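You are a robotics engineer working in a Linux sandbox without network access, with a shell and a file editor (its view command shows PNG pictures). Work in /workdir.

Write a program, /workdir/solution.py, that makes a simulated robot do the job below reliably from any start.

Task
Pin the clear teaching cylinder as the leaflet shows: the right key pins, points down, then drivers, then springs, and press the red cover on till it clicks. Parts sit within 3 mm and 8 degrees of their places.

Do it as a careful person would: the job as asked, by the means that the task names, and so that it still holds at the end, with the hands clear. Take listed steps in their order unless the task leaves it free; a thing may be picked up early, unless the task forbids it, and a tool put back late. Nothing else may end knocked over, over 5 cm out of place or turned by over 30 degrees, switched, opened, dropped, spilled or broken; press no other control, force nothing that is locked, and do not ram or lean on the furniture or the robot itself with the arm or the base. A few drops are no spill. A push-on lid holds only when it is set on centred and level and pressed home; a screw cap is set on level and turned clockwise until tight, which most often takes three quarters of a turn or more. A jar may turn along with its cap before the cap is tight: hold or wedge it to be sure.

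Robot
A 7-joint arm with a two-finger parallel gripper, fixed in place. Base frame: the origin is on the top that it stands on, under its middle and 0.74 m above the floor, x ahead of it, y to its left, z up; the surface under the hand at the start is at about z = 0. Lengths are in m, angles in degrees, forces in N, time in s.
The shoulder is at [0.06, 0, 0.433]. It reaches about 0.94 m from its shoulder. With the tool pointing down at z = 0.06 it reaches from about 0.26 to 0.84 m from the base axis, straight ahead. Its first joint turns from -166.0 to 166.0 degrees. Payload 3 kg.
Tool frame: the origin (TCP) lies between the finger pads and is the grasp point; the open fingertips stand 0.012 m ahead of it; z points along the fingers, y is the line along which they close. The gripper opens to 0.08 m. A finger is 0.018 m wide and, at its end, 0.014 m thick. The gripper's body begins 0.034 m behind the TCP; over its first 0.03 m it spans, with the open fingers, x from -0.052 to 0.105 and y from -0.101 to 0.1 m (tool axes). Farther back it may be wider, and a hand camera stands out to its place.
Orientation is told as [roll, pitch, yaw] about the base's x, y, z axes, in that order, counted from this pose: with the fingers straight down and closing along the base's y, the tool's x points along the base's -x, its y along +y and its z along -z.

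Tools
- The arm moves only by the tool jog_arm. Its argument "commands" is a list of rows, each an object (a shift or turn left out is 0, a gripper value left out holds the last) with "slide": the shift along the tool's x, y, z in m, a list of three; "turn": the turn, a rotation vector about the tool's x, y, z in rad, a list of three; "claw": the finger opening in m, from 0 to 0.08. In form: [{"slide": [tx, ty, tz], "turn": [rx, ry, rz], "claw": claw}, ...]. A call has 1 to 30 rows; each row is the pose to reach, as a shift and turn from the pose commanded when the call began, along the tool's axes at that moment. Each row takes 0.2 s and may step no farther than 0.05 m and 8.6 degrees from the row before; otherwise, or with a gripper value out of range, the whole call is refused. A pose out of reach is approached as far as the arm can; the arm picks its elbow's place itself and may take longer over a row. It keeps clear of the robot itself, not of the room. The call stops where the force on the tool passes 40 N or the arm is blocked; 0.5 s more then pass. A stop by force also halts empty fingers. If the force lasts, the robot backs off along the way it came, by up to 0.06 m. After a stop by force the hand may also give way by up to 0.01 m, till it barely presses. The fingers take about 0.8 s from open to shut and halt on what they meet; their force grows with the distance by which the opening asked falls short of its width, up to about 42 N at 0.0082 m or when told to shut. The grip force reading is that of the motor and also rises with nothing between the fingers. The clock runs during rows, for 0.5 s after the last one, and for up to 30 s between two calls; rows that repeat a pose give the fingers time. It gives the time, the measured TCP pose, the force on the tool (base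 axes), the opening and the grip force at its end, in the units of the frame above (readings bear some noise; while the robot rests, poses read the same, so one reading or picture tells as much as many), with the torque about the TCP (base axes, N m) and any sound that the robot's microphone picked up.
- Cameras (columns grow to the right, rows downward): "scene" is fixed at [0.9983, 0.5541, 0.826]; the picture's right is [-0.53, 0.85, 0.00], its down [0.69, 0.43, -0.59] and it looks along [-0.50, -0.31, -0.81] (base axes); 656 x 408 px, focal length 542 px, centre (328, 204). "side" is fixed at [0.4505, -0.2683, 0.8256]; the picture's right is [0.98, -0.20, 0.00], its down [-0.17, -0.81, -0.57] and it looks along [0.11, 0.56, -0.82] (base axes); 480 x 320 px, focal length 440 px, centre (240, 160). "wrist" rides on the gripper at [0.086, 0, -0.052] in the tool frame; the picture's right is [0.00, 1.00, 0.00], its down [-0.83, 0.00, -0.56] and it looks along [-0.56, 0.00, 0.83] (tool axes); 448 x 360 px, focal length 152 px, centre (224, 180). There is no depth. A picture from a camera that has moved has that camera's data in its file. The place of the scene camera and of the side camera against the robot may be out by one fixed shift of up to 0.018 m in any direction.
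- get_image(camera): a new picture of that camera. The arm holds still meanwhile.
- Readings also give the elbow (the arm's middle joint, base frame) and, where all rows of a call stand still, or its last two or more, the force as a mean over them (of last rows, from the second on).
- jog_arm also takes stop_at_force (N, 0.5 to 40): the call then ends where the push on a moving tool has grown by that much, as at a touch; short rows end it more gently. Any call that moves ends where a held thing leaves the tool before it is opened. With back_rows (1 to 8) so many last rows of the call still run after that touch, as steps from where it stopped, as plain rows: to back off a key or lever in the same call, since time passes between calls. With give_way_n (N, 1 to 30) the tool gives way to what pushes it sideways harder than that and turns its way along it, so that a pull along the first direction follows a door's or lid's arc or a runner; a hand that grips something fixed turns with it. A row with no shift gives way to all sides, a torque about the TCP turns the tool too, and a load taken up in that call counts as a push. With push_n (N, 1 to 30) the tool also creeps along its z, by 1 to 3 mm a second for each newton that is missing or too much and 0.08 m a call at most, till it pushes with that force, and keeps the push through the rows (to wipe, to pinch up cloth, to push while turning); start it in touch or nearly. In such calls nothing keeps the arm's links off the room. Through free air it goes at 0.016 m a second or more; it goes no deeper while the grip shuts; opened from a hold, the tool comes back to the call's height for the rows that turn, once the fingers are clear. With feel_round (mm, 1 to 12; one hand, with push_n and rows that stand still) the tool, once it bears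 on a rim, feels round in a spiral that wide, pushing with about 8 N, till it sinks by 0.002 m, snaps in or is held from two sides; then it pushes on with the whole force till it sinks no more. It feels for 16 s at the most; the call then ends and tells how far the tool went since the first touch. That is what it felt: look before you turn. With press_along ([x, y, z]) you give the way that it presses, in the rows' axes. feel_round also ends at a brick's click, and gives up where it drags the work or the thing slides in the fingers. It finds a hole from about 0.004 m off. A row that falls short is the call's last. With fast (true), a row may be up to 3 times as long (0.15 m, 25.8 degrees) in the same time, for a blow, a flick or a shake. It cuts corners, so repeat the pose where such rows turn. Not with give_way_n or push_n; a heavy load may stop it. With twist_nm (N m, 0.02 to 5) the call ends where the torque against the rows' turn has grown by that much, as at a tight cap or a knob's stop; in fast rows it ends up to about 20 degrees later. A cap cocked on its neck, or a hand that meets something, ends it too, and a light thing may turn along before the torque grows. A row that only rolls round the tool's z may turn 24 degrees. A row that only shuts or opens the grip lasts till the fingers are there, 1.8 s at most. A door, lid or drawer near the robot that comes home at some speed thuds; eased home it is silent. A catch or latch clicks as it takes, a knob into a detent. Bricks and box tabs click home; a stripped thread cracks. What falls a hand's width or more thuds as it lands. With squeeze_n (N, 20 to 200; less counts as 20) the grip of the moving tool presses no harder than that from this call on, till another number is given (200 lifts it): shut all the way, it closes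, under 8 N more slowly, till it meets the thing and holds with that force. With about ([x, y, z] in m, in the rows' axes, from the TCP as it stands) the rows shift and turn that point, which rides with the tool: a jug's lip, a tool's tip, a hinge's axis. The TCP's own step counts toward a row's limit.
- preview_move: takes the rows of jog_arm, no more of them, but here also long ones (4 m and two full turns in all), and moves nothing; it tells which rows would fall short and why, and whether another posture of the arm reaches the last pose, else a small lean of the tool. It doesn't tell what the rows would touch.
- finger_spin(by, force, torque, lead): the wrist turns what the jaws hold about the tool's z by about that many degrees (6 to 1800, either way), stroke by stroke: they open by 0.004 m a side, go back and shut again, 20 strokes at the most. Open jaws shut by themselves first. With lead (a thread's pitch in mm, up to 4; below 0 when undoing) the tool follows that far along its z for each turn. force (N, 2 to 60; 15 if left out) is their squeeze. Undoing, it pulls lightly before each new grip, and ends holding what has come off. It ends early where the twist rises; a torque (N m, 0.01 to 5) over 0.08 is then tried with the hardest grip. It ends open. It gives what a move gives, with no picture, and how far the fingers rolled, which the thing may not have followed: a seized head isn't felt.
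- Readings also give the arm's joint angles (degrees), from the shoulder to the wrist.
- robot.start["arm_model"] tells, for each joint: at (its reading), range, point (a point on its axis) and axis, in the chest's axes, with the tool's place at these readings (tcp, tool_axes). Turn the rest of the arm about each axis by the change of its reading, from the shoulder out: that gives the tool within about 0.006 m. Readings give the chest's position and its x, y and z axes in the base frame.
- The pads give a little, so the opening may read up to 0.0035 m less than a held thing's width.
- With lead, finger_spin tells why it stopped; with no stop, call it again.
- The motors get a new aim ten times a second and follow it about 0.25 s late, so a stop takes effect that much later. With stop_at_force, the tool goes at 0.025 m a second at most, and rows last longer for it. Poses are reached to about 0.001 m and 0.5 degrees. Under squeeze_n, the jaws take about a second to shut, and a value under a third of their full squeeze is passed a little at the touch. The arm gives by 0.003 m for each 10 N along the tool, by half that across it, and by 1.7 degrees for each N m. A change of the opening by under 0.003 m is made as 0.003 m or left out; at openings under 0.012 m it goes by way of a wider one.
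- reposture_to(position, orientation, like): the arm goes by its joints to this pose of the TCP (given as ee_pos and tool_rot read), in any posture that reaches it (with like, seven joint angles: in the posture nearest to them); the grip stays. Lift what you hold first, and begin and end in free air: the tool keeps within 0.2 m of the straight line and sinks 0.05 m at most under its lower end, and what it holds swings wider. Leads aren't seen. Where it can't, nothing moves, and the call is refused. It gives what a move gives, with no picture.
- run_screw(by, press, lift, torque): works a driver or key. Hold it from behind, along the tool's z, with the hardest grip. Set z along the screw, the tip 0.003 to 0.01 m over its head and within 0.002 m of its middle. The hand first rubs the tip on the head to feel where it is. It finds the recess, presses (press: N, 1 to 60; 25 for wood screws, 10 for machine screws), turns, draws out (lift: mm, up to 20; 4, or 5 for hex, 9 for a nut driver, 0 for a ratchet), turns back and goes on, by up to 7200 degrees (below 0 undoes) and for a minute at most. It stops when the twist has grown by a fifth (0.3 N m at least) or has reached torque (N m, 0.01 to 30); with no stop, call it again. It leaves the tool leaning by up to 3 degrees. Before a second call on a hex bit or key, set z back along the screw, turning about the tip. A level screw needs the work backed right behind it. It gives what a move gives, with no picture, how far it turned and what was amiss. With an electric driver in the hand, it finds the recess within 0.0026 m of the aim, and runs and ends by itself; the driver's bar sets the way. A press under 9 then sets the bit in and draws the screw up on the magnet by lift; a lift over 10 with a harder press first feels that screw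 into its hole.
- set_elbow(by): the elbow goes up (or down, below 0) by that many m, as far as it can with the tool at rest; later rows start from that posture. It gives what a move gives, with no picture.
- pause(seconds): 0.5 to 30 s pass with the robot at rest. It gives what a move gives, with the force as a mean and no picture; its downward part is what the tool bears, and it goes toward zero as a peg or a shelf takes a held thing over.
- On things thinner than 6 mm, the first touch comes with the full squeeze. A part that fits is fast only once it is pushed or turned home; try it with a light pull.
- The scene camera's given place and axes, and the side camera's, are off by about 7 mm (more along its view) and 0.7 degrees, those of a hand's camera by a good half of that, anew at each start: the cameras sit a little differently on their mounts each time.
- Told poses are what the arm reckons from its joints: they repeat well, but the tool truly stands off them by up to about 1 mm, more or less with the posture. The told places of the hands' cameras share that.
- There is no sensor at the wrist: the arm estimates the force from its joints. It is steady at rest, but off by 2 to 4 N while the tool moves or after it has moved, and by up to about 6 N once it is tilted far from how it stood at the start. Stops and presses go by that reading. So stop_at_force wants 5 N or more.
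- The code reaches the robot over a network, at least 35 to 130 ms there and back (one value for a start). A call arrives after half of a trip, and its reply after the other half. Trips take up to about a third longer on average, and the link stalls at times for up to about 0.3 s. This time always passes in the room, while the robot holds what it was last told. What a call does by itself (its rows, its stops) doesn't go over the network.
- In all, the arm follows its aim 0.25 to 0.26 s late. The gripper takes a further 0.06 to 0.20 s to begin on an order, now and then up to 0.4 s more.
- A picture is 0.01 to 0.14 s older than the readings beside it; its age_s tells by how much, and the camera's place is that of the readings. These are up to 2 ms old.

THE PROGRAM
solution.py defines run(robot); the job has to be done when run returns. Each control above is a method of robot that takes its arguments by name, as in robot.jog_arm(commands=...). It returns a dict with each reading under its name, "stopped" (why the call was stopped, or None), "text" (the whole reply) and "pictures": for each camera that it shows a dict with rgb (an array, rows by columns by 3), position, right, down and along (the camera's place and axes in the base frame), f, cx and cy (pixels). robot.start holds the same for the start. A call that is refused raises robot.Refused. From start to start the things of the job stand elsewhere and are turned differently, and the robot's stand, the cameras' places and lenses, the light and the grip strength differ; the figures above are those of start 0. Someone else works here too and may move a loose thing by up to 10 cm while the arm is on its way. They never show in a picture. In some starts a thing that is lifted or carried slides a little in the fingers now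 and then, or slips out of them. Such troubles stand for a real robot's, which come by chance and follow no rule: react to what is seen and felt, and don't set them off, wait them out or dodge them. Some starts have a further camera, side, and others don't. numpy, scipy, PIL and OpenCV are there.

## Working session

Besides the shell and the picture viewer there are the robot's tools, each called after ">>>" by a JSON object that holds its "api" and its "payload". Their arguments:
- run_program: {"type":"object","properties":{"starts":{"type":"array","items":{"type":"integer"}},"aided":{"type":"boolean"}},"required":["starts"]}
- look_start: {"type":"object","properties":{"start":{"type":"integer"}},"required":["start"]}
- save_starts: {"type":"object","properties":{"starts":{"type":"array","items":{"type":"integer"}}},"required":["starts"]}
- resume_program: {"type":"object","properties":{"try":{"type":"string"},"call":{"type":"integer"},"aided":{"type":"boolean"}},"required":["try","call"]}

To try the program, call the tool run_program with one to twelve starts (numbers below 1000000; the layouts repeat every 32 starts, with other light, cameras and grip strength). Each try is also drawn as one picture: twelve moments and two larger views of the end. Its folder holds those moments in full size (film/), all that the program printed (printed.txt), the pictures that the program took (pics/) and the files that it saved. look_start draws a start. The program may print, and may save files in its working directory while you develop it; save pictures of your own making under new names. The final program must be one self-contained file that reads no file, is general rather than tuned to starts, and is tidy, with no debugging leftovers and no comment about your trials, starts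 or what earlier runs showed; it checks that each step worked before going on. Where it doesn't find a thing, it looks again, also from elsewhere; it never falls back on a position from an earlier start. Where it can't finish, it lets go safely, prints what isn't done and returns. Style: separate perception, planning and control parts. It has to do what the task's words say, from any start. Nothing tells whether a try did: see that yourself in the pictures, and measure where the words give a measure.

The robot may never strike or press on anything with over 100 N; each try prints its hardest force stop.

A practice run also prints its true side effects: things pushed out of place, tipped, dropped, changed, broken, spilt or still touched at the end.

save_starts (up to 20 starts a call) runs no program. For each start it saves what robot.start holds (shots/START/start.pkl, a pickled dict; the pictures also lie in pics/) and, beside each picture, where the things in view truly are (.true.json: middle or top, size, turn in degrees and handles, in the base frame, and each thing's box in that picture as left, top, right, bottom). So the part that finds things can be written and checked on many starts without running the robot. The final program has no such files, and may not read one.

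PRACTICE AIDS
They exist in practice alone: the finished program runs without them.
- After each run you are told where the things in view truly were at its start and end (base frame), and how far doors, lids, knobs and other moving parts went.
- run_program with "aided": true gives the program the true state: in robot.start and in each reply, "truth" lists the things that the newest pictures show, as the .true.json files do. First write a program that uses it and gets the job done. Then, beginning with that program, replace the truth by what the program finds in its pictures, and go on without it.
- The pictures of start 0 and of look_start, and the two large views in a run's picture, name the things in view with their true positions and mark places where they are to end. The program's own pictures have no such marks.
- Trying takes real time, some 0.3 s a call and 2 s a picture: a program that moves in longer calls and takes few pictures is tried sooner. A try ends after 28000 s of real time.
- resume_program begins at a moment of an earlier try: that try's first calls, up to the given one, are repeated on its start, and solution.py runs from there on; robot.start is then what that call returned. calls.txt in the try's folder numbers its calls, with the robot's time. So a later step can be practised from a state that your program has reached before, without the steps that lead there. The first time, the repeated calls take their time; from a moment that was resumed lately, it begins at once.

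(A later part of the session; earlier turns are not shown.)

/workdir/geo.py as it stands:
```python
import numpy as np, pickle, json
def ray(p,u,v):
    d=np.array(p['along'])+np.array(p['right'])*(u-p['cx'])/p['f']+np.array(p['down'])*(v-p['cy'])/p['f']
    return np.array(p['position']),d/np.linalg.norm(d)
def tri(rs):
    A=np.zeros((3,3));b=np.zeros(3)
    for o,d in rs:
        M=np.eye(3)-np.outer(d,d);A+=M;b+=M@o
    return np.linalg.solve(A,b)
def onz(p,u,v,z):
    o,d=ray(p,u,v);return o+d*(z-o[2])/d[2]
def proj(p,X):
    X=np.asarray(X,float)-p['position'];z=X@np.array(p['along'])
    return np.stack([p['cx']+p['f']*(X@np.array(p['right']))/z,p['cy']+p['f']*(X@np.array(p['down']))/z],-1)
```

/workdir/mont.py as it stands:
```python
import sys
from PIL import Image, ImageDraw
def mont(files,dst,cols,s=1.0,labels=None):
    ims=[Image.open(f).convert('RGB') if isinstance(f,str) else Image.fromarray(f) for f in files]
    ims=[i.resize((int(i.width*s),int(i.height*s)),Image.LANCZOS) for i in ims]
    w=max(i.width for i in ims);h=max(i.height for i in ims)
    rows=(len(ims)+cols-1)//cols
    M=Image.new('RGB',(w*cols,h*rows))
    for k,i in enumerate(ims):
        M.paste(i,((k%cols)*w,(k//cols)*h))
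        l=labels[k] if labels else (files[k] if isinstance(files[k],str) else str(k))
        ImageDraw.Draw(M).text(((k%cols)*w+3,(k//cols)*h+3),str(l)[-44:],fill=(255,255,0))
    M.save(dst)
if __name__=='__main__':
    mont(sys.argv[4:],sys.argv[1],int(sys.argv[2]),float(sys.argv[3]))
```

```bash
cd /workdir; cat > lib0.py <<'E'
import numpy as np, pickle, time
from scipy.spatial.transform import Rotation as Rot
R0=np.diag([-1.,1.,-1.])
def rot_of(rpy): return Rot.from_euler('xyz',rpy,degrees=True).as_matrix()@R0
def down(yaw,pitch=0.,roll=0.): return rot_of([roll,pitch,yaw])
class Arm:
    def __init__(s,robot):
        s.r=robot; s.last=robot.start; s.log=[]
    @property
    def p(s): return np.array(s.last['ee_pos'])
    @property
    def R(s): return rot_of(s.last['tool_rot'])
    def goto(s,p,R=None,claw=None,step=0.04,astep=8.0,hold=0,**kw):
        p=np.array(p,float); R=s.R if R is None else R
        while True:
            p0,Rc=s.p,s.R
            d=Rc.T@(p-p0); w=Rot.from_matrix(Rc.T@R).as_rotvec()
            n=max(1,int(np.ceil(max(np.linalg.norm(d)/step,np.degrees(np.linalg.norm(w))/astep))))
            rows=[dict(slide=(d*k/n).tolist(),turn=(w*k/n).tolist()) for k in range(1,min(n,30-hold)+1)]
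            rows+=[dict(rows[-1]) for _ in range(hold)]
            if claw is not None:
                for r in rows: r['claw']=claw
            s.last=s.r.jog_arm(commands=rows,**kw)
            if n<=30-hold or s.last['stopped']: return s.last
    def grip(s,claw,**kw):
        s.last=s.r.jog_arm(commands=[dict(claw=claw)],**kw); return s.last
    def pic(s,cam='wrist',tag=''):
        r=s.r.get_image(camera=cam); p=dict(r['pictures'][cam])
        p['ee_pos']=r.get('ee_pos',s.last['ee_pos']);p['tool_rot']=r.get('tool_rot',s.last['tool_rot']);p['tag']=tag;p['cam']=cam;p['truth']=r.get('truth');p['gap']=r.get('finger_gap')
        s.log.append(p); s.lastpic=r; return p
    def save(s): pickle.dump(s.log,open('log.pkl','wb'))
E
cat > body.py <<'E'
def run(robot):
    a=Arm(robot)
    c=np.array([0.448,0.360,0.119])
    print(robot.start.keys())
    r=a.goto([0.46,0.33,0.26],down(45)); print(r['text'], list(r.get('pictures',{})))
    a.pic(); print(a.lastpic['text'],a.lastpic.keys())
    a.goto(c+[0,0,0.06],down(45)); a.pic()
    a.goto(c+[0,0,0.03],down(45)); a.pic()
    a.goto(c+[0,0,0.06],down(135)); a.pic()
    a.goto(c+[0,0,0.03],down(135)); a.pic(); print(a.last['text'])
    a.grip(0.0); a.pic(); print(a.last['text'])
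    a.grip(0.03); a.pic(); print(a.last['text'])
    a.goto([0.5,0.2,0.2],down(45))
    a.goto([0.562,0.153,0.09],down(15)); a.pic()
    a.goto([0.562,0.153,0.05],down(15)); a.pic()
    a.goto([0.562,0.153,0.024],down(15)); a.pic()
    r=a.grip(0.0,squeeze_n=20); print(r['text']); a.pic()
    a.goto([0.562,0.153,0.08],down(15)); a.pic(); a.pic('scene'); a.pic('side'); print(a.last['text'])
    a.goto([0.562,0.153,0.0245],down(15),step=0.01)
    a.grip(0.03)
    a.goto([0.562,0.153,0.1],down(15))
    a.goto([0.637,0.242,0.1],down(20));a.pic()
    a.goto([0.637,0.242,0.05],down(20));a.pic()
    a.goto([0.637,0.242,0.018],down(20));a.pic()
    r=a.grip(0.0,squeeze_n=20); print(r['text']); a.pic()
    a.goto([0.637,0.242,0.1],down(20));a.pic(); print(a.last['text'])
    a.goto([0.637,0.242,0.0185],down(20),step=0.01)
    a.grip(0.03)
    a.goto([0.637,0.242,0.1],down(20))
    a.goto([0.60,0.45,0.1],down(26),claw=0.06);a.pic()
    a.goto([0.629,0.53,0.05],down(26));a.pic(); print(a.last['text'])
    a.goto([0.5,0.2,0.25],down(20))
    a.goto([0.33,0.15,0.12],down(20));a.pic()
    a.goto([0.316,0.133,0.06],down(20));a.pic(); print(a.last['text'])
    a.save()
E
cat lib0.py body.py > solution.py
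```

```text
(no output)
```

>>> {"api": "run_program", "payload": {"starts": [0], "aided": true}}

```text
start 0: the program ran to its end; ended at 45 s after 52 calls; force stops 1, the hardest at 40 N; side effects: none; picture: runs/004_start0/film.png
truly, at the start (base frame, m): green key pin middle [0.558, 0.313, 0.018], turned 45.0 degrees; brass driver pin middle [0.33, 0.094, 0.015], turned 20.0 degrees; pin spring middle [0.684, 0.303, 0.012], turned 45.0 degrees; red key pin middle [0.496, 0.251, 0.015], turned 45.0 degrees; brass driver pin middle [0.316, 0.133, 0.015], turned 20.0 degrees; pin spring middle [0.637, 0.242, 0.012], turned 179.0 degrees; purple key pin middle [0.53, 0.118, 0.017], turned 90.0 degrees; brass driver pin middle [0.302, 0.173, 0.015], turned 20.0 degrees; pin spring middle [0.594, 0.425, 0.016], turned 42.0 degrees; yellow key pin middle [0.527, 0.282, 0.017], turned 45.0 degrees; brass driver pin middle [0.288, 0.212, 0.015], turned 20.0 degrees; pin spring middle [0.563, 0.393, 0.012], turned -92.0 degrees; blue key pin middle [0.562, 0.153, 0.016], turned -22.0 degrees; brass driver pin middle [0.273, 0.252, 0.015], turned 20.0 degrees; pin spring middle [0.485, 0.511, 0.012], turned -103.0 degrees; red spring cover middle [0.629, 0.53, 0.008], turned 116.0 degrees
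truly, at the end (base frame, m): green key pin middle [0.559, 0.313, 0.018], turned 45.0 degrees; brass driver pin middle [0.33, 0.094, 0.015], turned 20.0 degrees; pin spring middle [0.684, 0.303, 0.012], turned 45.0 degrees; red key pin middle [0.497, 0.251, 0.015], turned 45.0 degrees; brass driver pin middle [0.316, 0.133, 0.015], turned 20.0 degrees; pin spring middle [0.641, 0.243, 0.012], turned 180.0 degrees; purple key pin middle [0.53, 0.118, 0.017], turned 90.0 degrees; brass driver pin middle [0.302, 0.173, 0.015], turned 20.0 degrees; pin spring middle [0.594, 0.425, 0.016], turned 42.0 degrees; yellow key pin middle [0.528, 0.282, 0.017], turned 45.0 degrees; brass driver pin middle [0.288, 0.212, 0.015], turned 20.0 degrees; pin spring middle [0.563, 0.393, 0.012], turned -92.0 degrees; blue key pin middle [0.562, 0.153, 0.016], turned -20.0 degrees; brass driver pin middle [0.273, 0.252, 0.015], turned 20.0 degrees; pin spring middle [0.485, 0.511, 0.012], turned -103.0 degrees; red spring cover middle [0.629, 0.53, 0.008], turned 116.0 degrees
, 123.2, 0.3, 11.2, 2.1]
elbow: [0.3322, 0.083, 0.5939]
joints allow a turn about the tool's z of: [160.0, -260.0]
chest position: [-0.0001, -0.0002, 0.4331]
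chest axes: [[1.0, 0.0, 0.0], [0.0, 1.0, 0.0], [0.0, 0.0, 1.0]]
time: 20.1
ee_pos: [0.5621, 0.1528, 0.0802]
tool_rot: [0.2, -0.1, 15.1]
force: [1.4, -1.2, -0.2]
ft_torque: [0.2, 0.23, -0.05]
finger_gap: 0.0143
gripper_force: 17.1
joint angles: [16.6, 37.0, 0.3, 127.7, 0.1, 15.2, 1.7]
elbow: [0.3051, 0.074, 0.636]
joints allow a turn about the tool's z of: [160.0, -250.0]
chest position: [-0.0001, -0.0002, 0.4331]
chest axes: [[1.0, 0.0, 0.0], [0.0, 1.0, 0.0], [0.0, 0.0, 1.0]]
time: 29.4
ee_pos: [0.6348, 0.2414, 0.0228]
tool_rot: [0.0, 0.1, 20.4]
force: [-1.0, -1.4, 3.1]
mean force: [-0.95, -1.11, 1.4]
ft_torque: [0.26, 0.05, 0.18]
finger_gap: 0.0133
gripper_force: 20.2
joint angles: [21.7, 54.7, 1.0, 101.5, -2.1, 23.9, 3.8]
elbow: [0.343, 0.1142, 0.548]
joints allow a turn about the tool's z of: [150.0, -250.0]
chest position: [-0.0001, -0.0002, 0.4331]
chest axes: [[1.0, 0.0, 0.0001], [0.0, 1.0, 0.0], [-0.0001, 0.0, 1.0]]
stops so far: 1, the hardest at 40 N
time: 30.4
ee_pos: [0.6372, 0.242, 0.0993]
tool_rot: [-0.1, 0.3, 19.9]
force: [1.7, -0.8, 1.3]
ft_torque: [0.17, 0.31, 0.07]
finger_gap: 0.0131
gripper_force: 19.8
joint angles: [21.5, 44.3, 1.2, 106.5, -1.9, 29.6, 4.2]
elbow: [0.3193, 0.104, 0.602]
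joints allow a turn about the tool's z of: [150.0, -250.0]
chest position: [-0.0001, -0.0002, 0.4331]
chest axes: [[1.0, 0.0, 0.0], [0.0, 1.0, 0.0], [0.0, 0.0, 1.0]]
stops so far: 1, the hardest at 40 N
time: 38.5
ee_pos: [0.6286, 0.5298, 0.0496]
tool_rot: [0.1, 0.0, 26.0]
force: [0.1, -0.5, 0.4]
ft_torque: [0.14, 0.14, 0.02]
finger_gap: 0.0602
gripper_force: 0.1
joint angles: [41.4, 80.4, 3.4, 43.9, -3.9, 55.8, 18.1]
elbow: [0.3009, 0.219, 0.404]
joints allow a turn about the tool's z of: [110.0, -240.0]
chest position: [-0.0001, -0.0002, 0.4331]
chest axes: [[1.0, 0.0001, 0.0], [-0.0001, 1.0, 0.0], [0.0, 0.0, 1.0]]
stops so far: 1, the hardest at 40 N
time: 44.6
ee_pos: [0.3157, 0.1328, 0.0593]
tool_rot: [0.0, 0.1, 19.8]
force: [0.7, -2.2, 1.1]
ft_torque: [0.39, 0.23, 0.02]
finger_gap: 0.0602
gripper_force: 0.1
joint angles: [29.1, 32.0, -2.6, 165.5, -4.6, -17.5, 11.4]
elbow: [0.2691, 0.112, 0.6571]
joints allow a turn about the tool's z of: [180.0, -280.0]
chest position: [-0.0001, -0.0002, 0.4331]
chest axes: [[1.0, 0.0, 0.0], [0.0, 1.0, 0.0], [0.0, 0.0, 1.0]]
stops so far: 1, the hardest at 40 N
```

```bash
cd /workdir; ls runs/004_start0 runs/004_start0/pics | head -80; head -70 runs/004_start0/printed.txt; cat runs/004_start0/calls.txt | cut -c1-220
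```

```text
runs/004_start0:
calls.txt
film
film.png
log.pkl
pics
printed.txt
solution.py

runs/004_start0/pics:
000_scene.json
000_scene.png
000_side.json
000_side.png
000_wrist.json
000_wrist.png
002_wrist.json
002_wrist.png
004_wrist.json
004_wrist.png
006_wrist.json
006_wrist.png
009_wrist.json
009_wrist.png
011_wrist.json
011_wrist.png
013_wrist.json
013_wrist.png
015_wrist.json
015_wrist.png
019_wrist.json
019_wrist.png
021_wrist.json
021_wrist.png
023_wrist.json
023_wrist.png
026_wrist.json
026_wrist.png
028_wrist.json
028_wrist.png
029_scene.json
029_scene.png
030_side.json
030_side.png
036_wrist.json
036_wrist.png
038_wrist.json
038_wrist.png
040_wrist.json
040_wrist.png
042_wrist.json
042_wrist.png
045_wrist.json
045_wrist.png
051_wrist.json
051_wrist.png
053_wrist.json
053_wrist.png
057_wrist.json
057_wrist.png
059_wrist.json
059_wrist.png
dict_keys(['stopped', 'text', 'time', 'ee_pos', 'tool_rot', 'force', 'ft_torque', 'finger_gap', 'gripper_force', 'joint angles', 'elbow', 'chest position', 'chest axes', 'truth', 'pictures', 'arm_model'])
time: 1.9
ee_pos: [0.4596, 0.3301, 0.2602]
tool_rot: [-0.1, 0.1, 45.1]
force: [0.5, -1.6, -0.4]
ft_torque: [0.14, 0.28, 0.05]
finger_gap: 0.08
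gripper_force: 0.1
joint angles: [30.6, 10.5, 8.9, 133.6, -2.9, 36.2, -3.4]
elbow: [0.172, 0.0812, 0.7287]
joints allow a turn about the tool's z of: [130.0, -210.0]
chest position: [-0.0001, -0.0002, 0.4331]
chest axes: [[1.0, 0.0, 0.0], [0.0, 1.0, 0.0], [0.0, 0.0, 1.0]] []
taken dict_keys(['stopped', 'text', 'taken', 'truth', 'pictures'])
time: 8.0
ee_pos: [0.4475, 0.3608, 0.1493]
tool_rot: [0.0, 0.2, 134.6]
force: [0.1, -1.9, -0.2]
ft_torque: [0.28, 0.18, 0.15]
finger_gap: 0.08
gripper_force: 0.0
joint angles: [16.7, 29.6, 23.5, 129.2, -27.4, 25.8, -72.3]
elbow: [0.2628, 0.0951, 0.6699]
joints allow a turn about the tool's z of: [250.0, -160.0]
chest position: [-0.0001, -0.0002, 0.4331]
chest axes: [[1.0, 0.0, 0.0], [0.0, 1.0, 0.0], [0.0, 0.0, 1.0]]
time: 9.5
ee_pos: [0.4476, 0.3605, 0.149]
tool_rot: [0.0, 0.2, 134.6]
force: [-0.2, -1.9, -0.3]
mean force: [-0.19, -1.88, -0.3]
ft_torque: [0.26, 0.15, 0.11]
finger_gap: 0.0
gripper_force: 29.6
joint angles: [16.6, 29.7, 23.4, 129.2, -27.4, 25.8, -72.3]
elbow: [0.2628, 0.0951, 0.6699]
joints allow a turn about the tool's z of: [250.0, -160.0]
chest position: [-0.0001, -0.0002, 0.4331]
chest axes: [[1.0, 0.0, 0.0], [0.0, 1.0, 0.0], [0.0, 0.0, 1.0]]
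time: 10.7
ee_pos: [0.4475, 0.3605, 0.1489]
tool_rot: [0.0, 0.2, 134.6]
force: [-0.1, -1.9, -0.3]
mean force: [-0.18, -1.86, -0.27]
ft_torque: [0.27, 0.16, 0.14]
finger_gap: 0.03
gripper_force: 0.1
joint angles: [16.6, 29.7, 23.4, 129.2, -27.4, 25.8, -72.3]
elbow: [0.2628, 0.0951, 0.6699]
joints allow a turn about the tool's z of: [250.0, -160.0]
chest position: [-0.0001, -0.0002, 0.4331]
chest axes: [[1.0, 0.0, 0.0], [0.0, 1.0, 0.0], [0.0, 0.0, 1.0]]
time: 18.9
ee_pos: [0.5616, 0.1529, 0.0244]
tool_rot: [0.1, 0.4, 14.6]
force: [0.2, -3.6, 0.0]
mean force: [-0.28, -3.43, 0.19]
ft_torque: [0.37, 0.3, 0.05]
finger_gap: 0.0143
gripper_force: 17.2
joint angles: [16.9, 45.9, 0.0, 123.2, 0.3, 11.2, 2.1]
elbow: [0.3322, 0.083, 0.5939]
joints allow a turn about the tool's z of: [160.0, -260.0]
chest position: [-0.0001, -0.0002, 0.4331]
chest axes: [[1.0, 0.0, 0.0], [0.0, 1.0, 0.0], [0.0, 0.0, 1.0]]
time: 20.1
ee_pos: [0.5621, 0.1528, 0.0802]
tool_rot: [0.2, -0.1, 15.1]
force: [1.4, -1.2, -0.2]
ft_torque: [0.2, 0.23, -0.05]
1 1.9 s jog_arm
2 1.9 s get_image
3 3.1 s jog_arm
4 3.2 s get_image
5 4.1 s jog_arm
6 4.2 s get_image
7 7.1 s jog_arm
8 7.2 s get_image
9 8.0 s jog_arm
10 8.1 s get_image
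11 9.5 s jog_arm
12 9.6 s get_image
13 10.7 s jog_arm
14 10.8 s get_image
15 13.8 s jog_arm
16 15.2 s jog_arm
17 15.3 s get_image
18 16.2 s jog_arm
19 16.3 s get_image
20 17.1 s jog_arm
21 17.1 s get_image
22 18.9 s jog_arm
23 19.0 s get_image
24 20.1 s jog_arm
25 20.2 s get_image
26 20.3 s get_image
27 20.4 s get_image
28 22.2 s jog_arm
29 23.2 s jog_arm
30 24.1 s jog_arm
31 25.3 s jog_arm
32 25.4 s get_image
33 26.4 s jog_arm
34 26.4 s get_image
35 27.5 s jog_arm
36 27.6 s get_image
37 29.4 s jog_arm
38 29.4 s get_image
39 30.4 s jog_arm
40 30.5 s get_image
41 32.9 s jog_arm
42 34.3 s jog_arm
43 35.2 s jog_arm
44 37.0 s jog_arm
45 37.1 s get_image
46 38.5 s jog_arm
47 38.6 s get_image
48 41.6 s jog_arm
49 43.4 s jog_arm
50 43.5 s get_image
51 44.6 s jog_arm
52 44.7 s get_image
```

View /workdir/runs/004_start0/film.png

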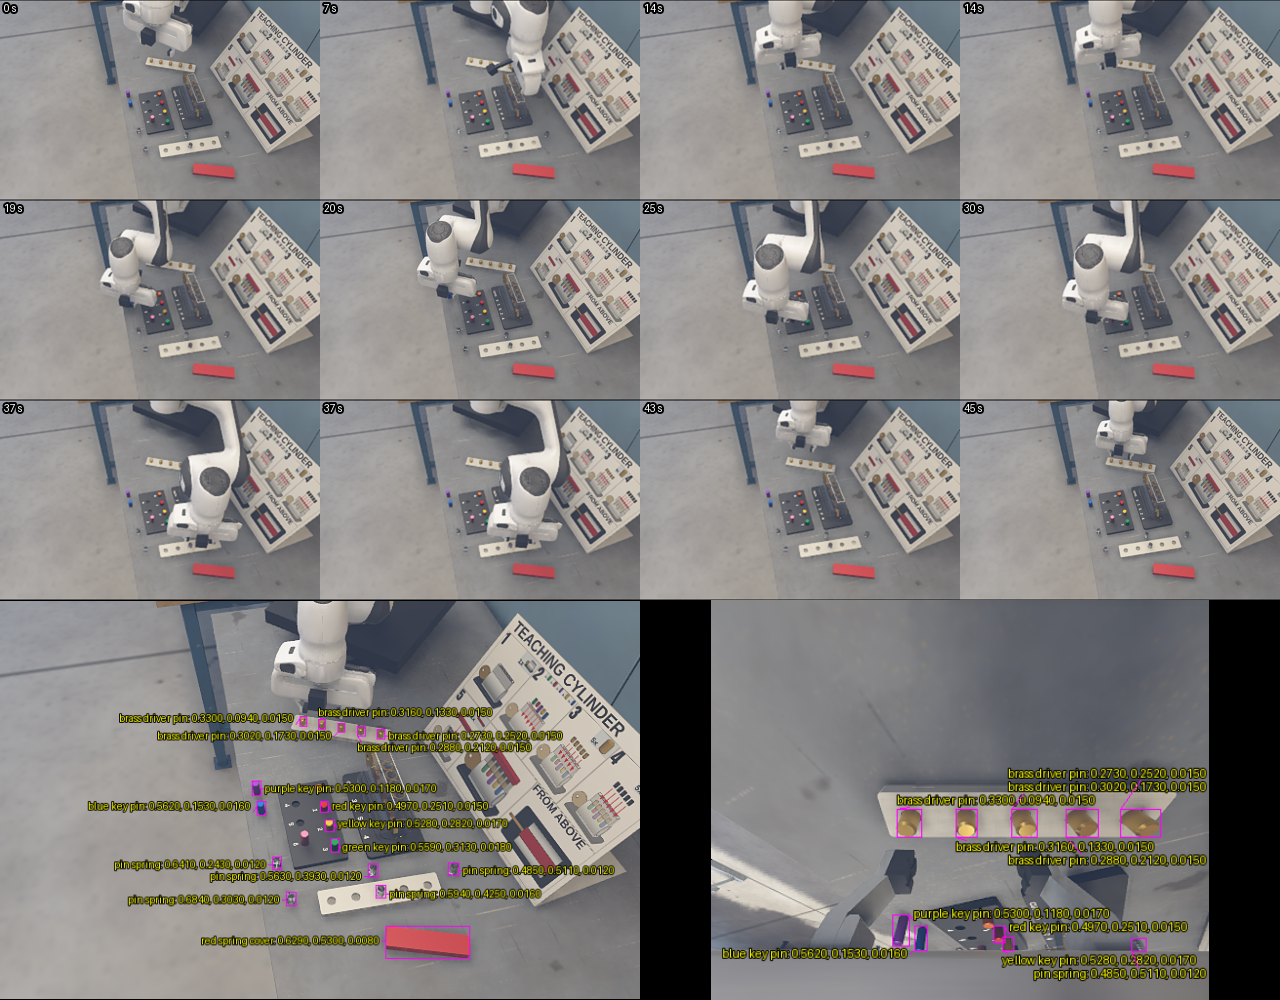

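```bash
cd /workdir; P=runs/004_start0/pics; python3 mont.py v/a.png 2 2 $P/{002,004,006,009,011,013}_wrist.png;  python3 mont.py v/b.png 3 1.5 $P/{019,021,023,026,028,036,038,040,042,045,051,053}_wrist.png
```

```text
(no output)
```

View /workdir/v/a.png

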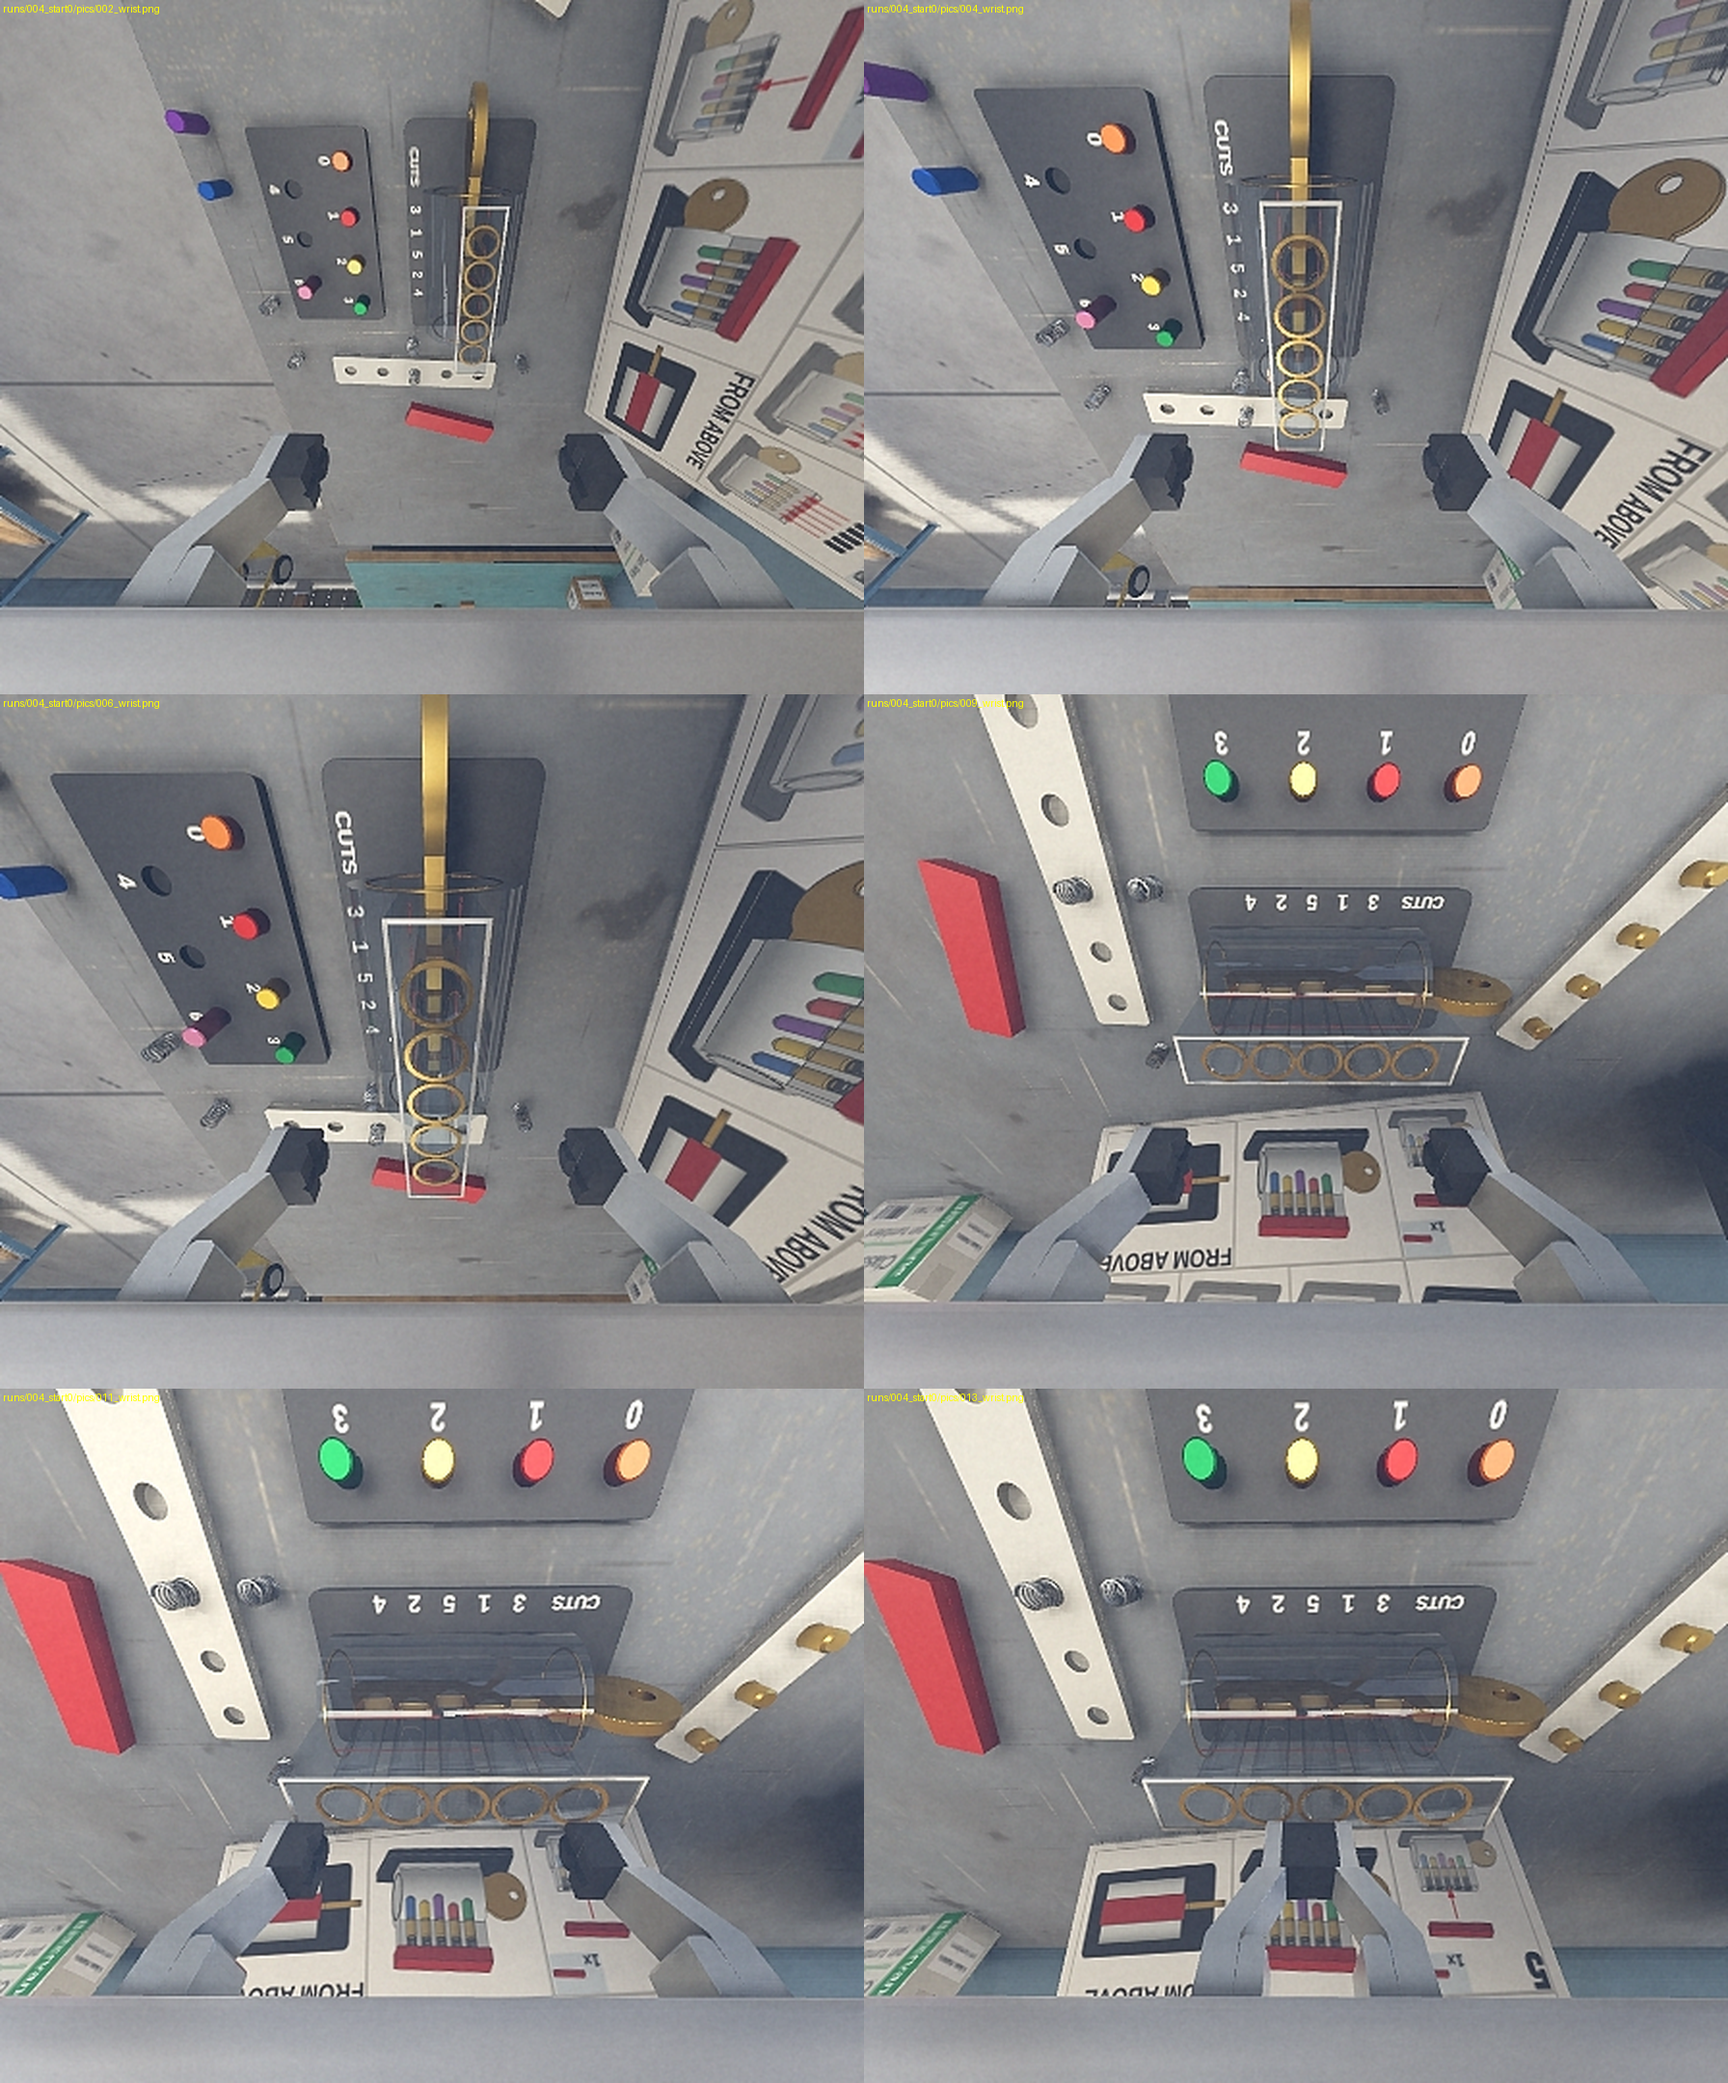

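View /workdir/v/b.png

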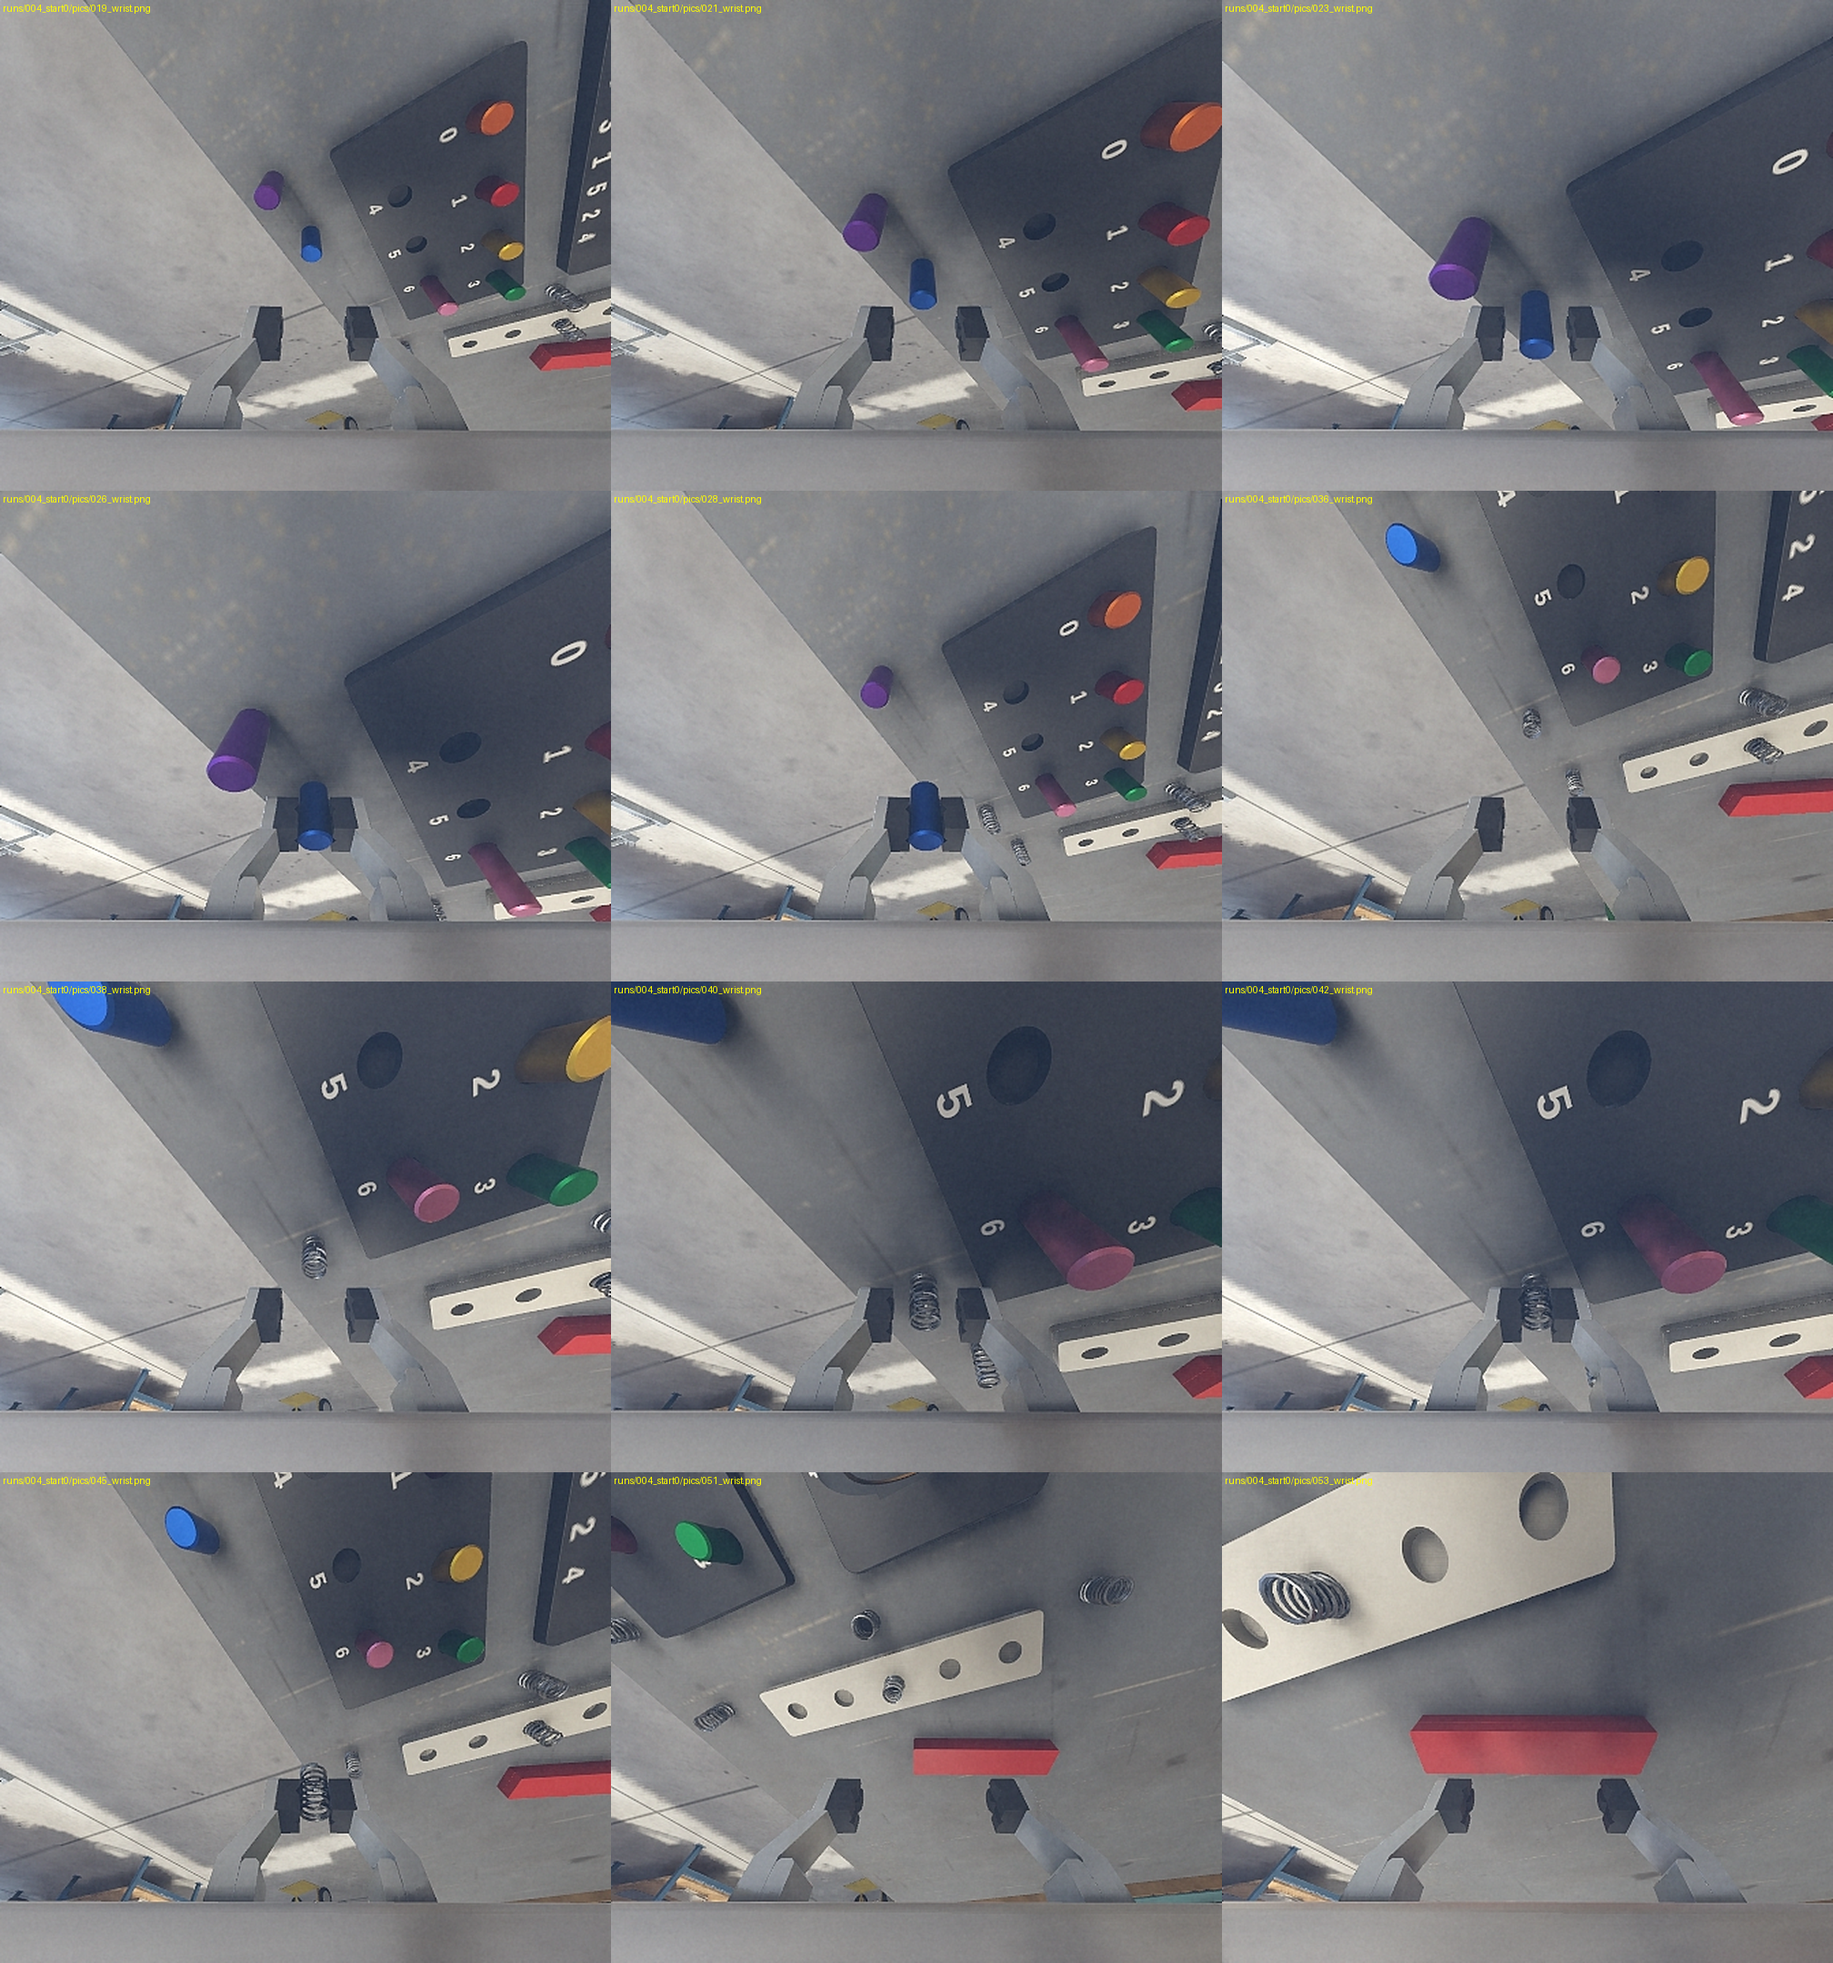

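```bash
cd /workdir; cat >> geo.py <<'E'
import cv2
def rect(p,c,yaw,z,hx,hy,res):
    u=np.arange(-hx,hx+1e-9,res);v=np.arange(hy,-hy-1e-9,-res)
    U,V=np.meshgrid(u,v);a=np.radians(yaw)
    X=np.stack([c[0]+U*np.cos(a)-V*np.sin(a),c[1]+U*np.sin(a)+V*np.cos(a),np.full_like(U,z)],-1)
    q=proj(p,X).astype(np.float32)-0.5
    return cv2.remap(np.ascontiguousarray(p['rgb']),q[...,0],q[...,1],cv2.INTER_CUBIC)
E
python3 - <<'E'
from geo import *
from mont import mont
L=pickle.load(open('runs/004_start0/log.pkl','rb'))
print(L[0].keys(), L[0]['rgb'].dtype)
ims=[]
for p in L[:6]:
    im=rect(p,(0.448,0.360),45,0.119,0.08,0.025,0.0002)
    for k in range(0,801,50): im[:6,k]=255
    for k in range(0,251,25): im[k,:6]=255
    ims.append(im)
mont(ims,'v/a.png',2)
for p in L[:6]: print(p['position'],p['right'],p['down'],p['along'],p['ee_pos'],p['tool_rot'])
E
```

```text
dict_keys(['position', 'right', 'down', 'along', 'f', 'cx', 'cy', 'age_s', 'rgb', 'ee_pos', 'tool_rot', 'tag', 'cam', 'truth', 'gap']) uint8
[0.3992 0.2698 0.3125] [-0.7078  0.7065 -0.0028] [0.5845 0.5879 0.5592] [ 0.3968  0.3942 -0.8289] [0.4596, 0.3301, 0.2602] [-0.1, 0.1, 45.1]
[0.388  0.3005 0.2311] [-0.7064  0.7078 -0.003 ] [0.5856 0.5867 0.5593] [ 0.3977  0.3934 -0.8289] [0.4487, 0.3605, 0.1784] [-0.1, 0.1, 45.0]
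[0.3876 0.2992 0.2019] [-0.7057  0.7085  0.0052] [0.5873 0.5808 0.5638] [ 0.3964  0.4009 -0.826 ] [0.448, 0.3594, 0.1497] [0.3, -0.2, 44.9]
[0.5096 0.2998 0.2311] [-0.7051 -0.7091  0.0014] [-0.5872  0.5851  0.5593] [-0.3975  0.3934 -0.829 ] [0.448, 0.3599, 0.1788] [0.0, 0.2, 135.3]
[0.5088 0.2998 0.2019] [-0.7118 -0.7024  0.0025] [-0.5817  0.5913  0.5586] [-0.3938  0.3962 -0.8294] [0.4475, 0.3608, 0.1493] [0.0, 0.2, 134.6]
[0.5087 0.2998 0.2018] [-0.7117 -0.7025  0.0025] [-0.5816  0.5912  0.5588] [-0.394   0.3963 -0.8293] [0.4476, 0.3605, 0.149] [0.0, 0.2, 134.6]
```

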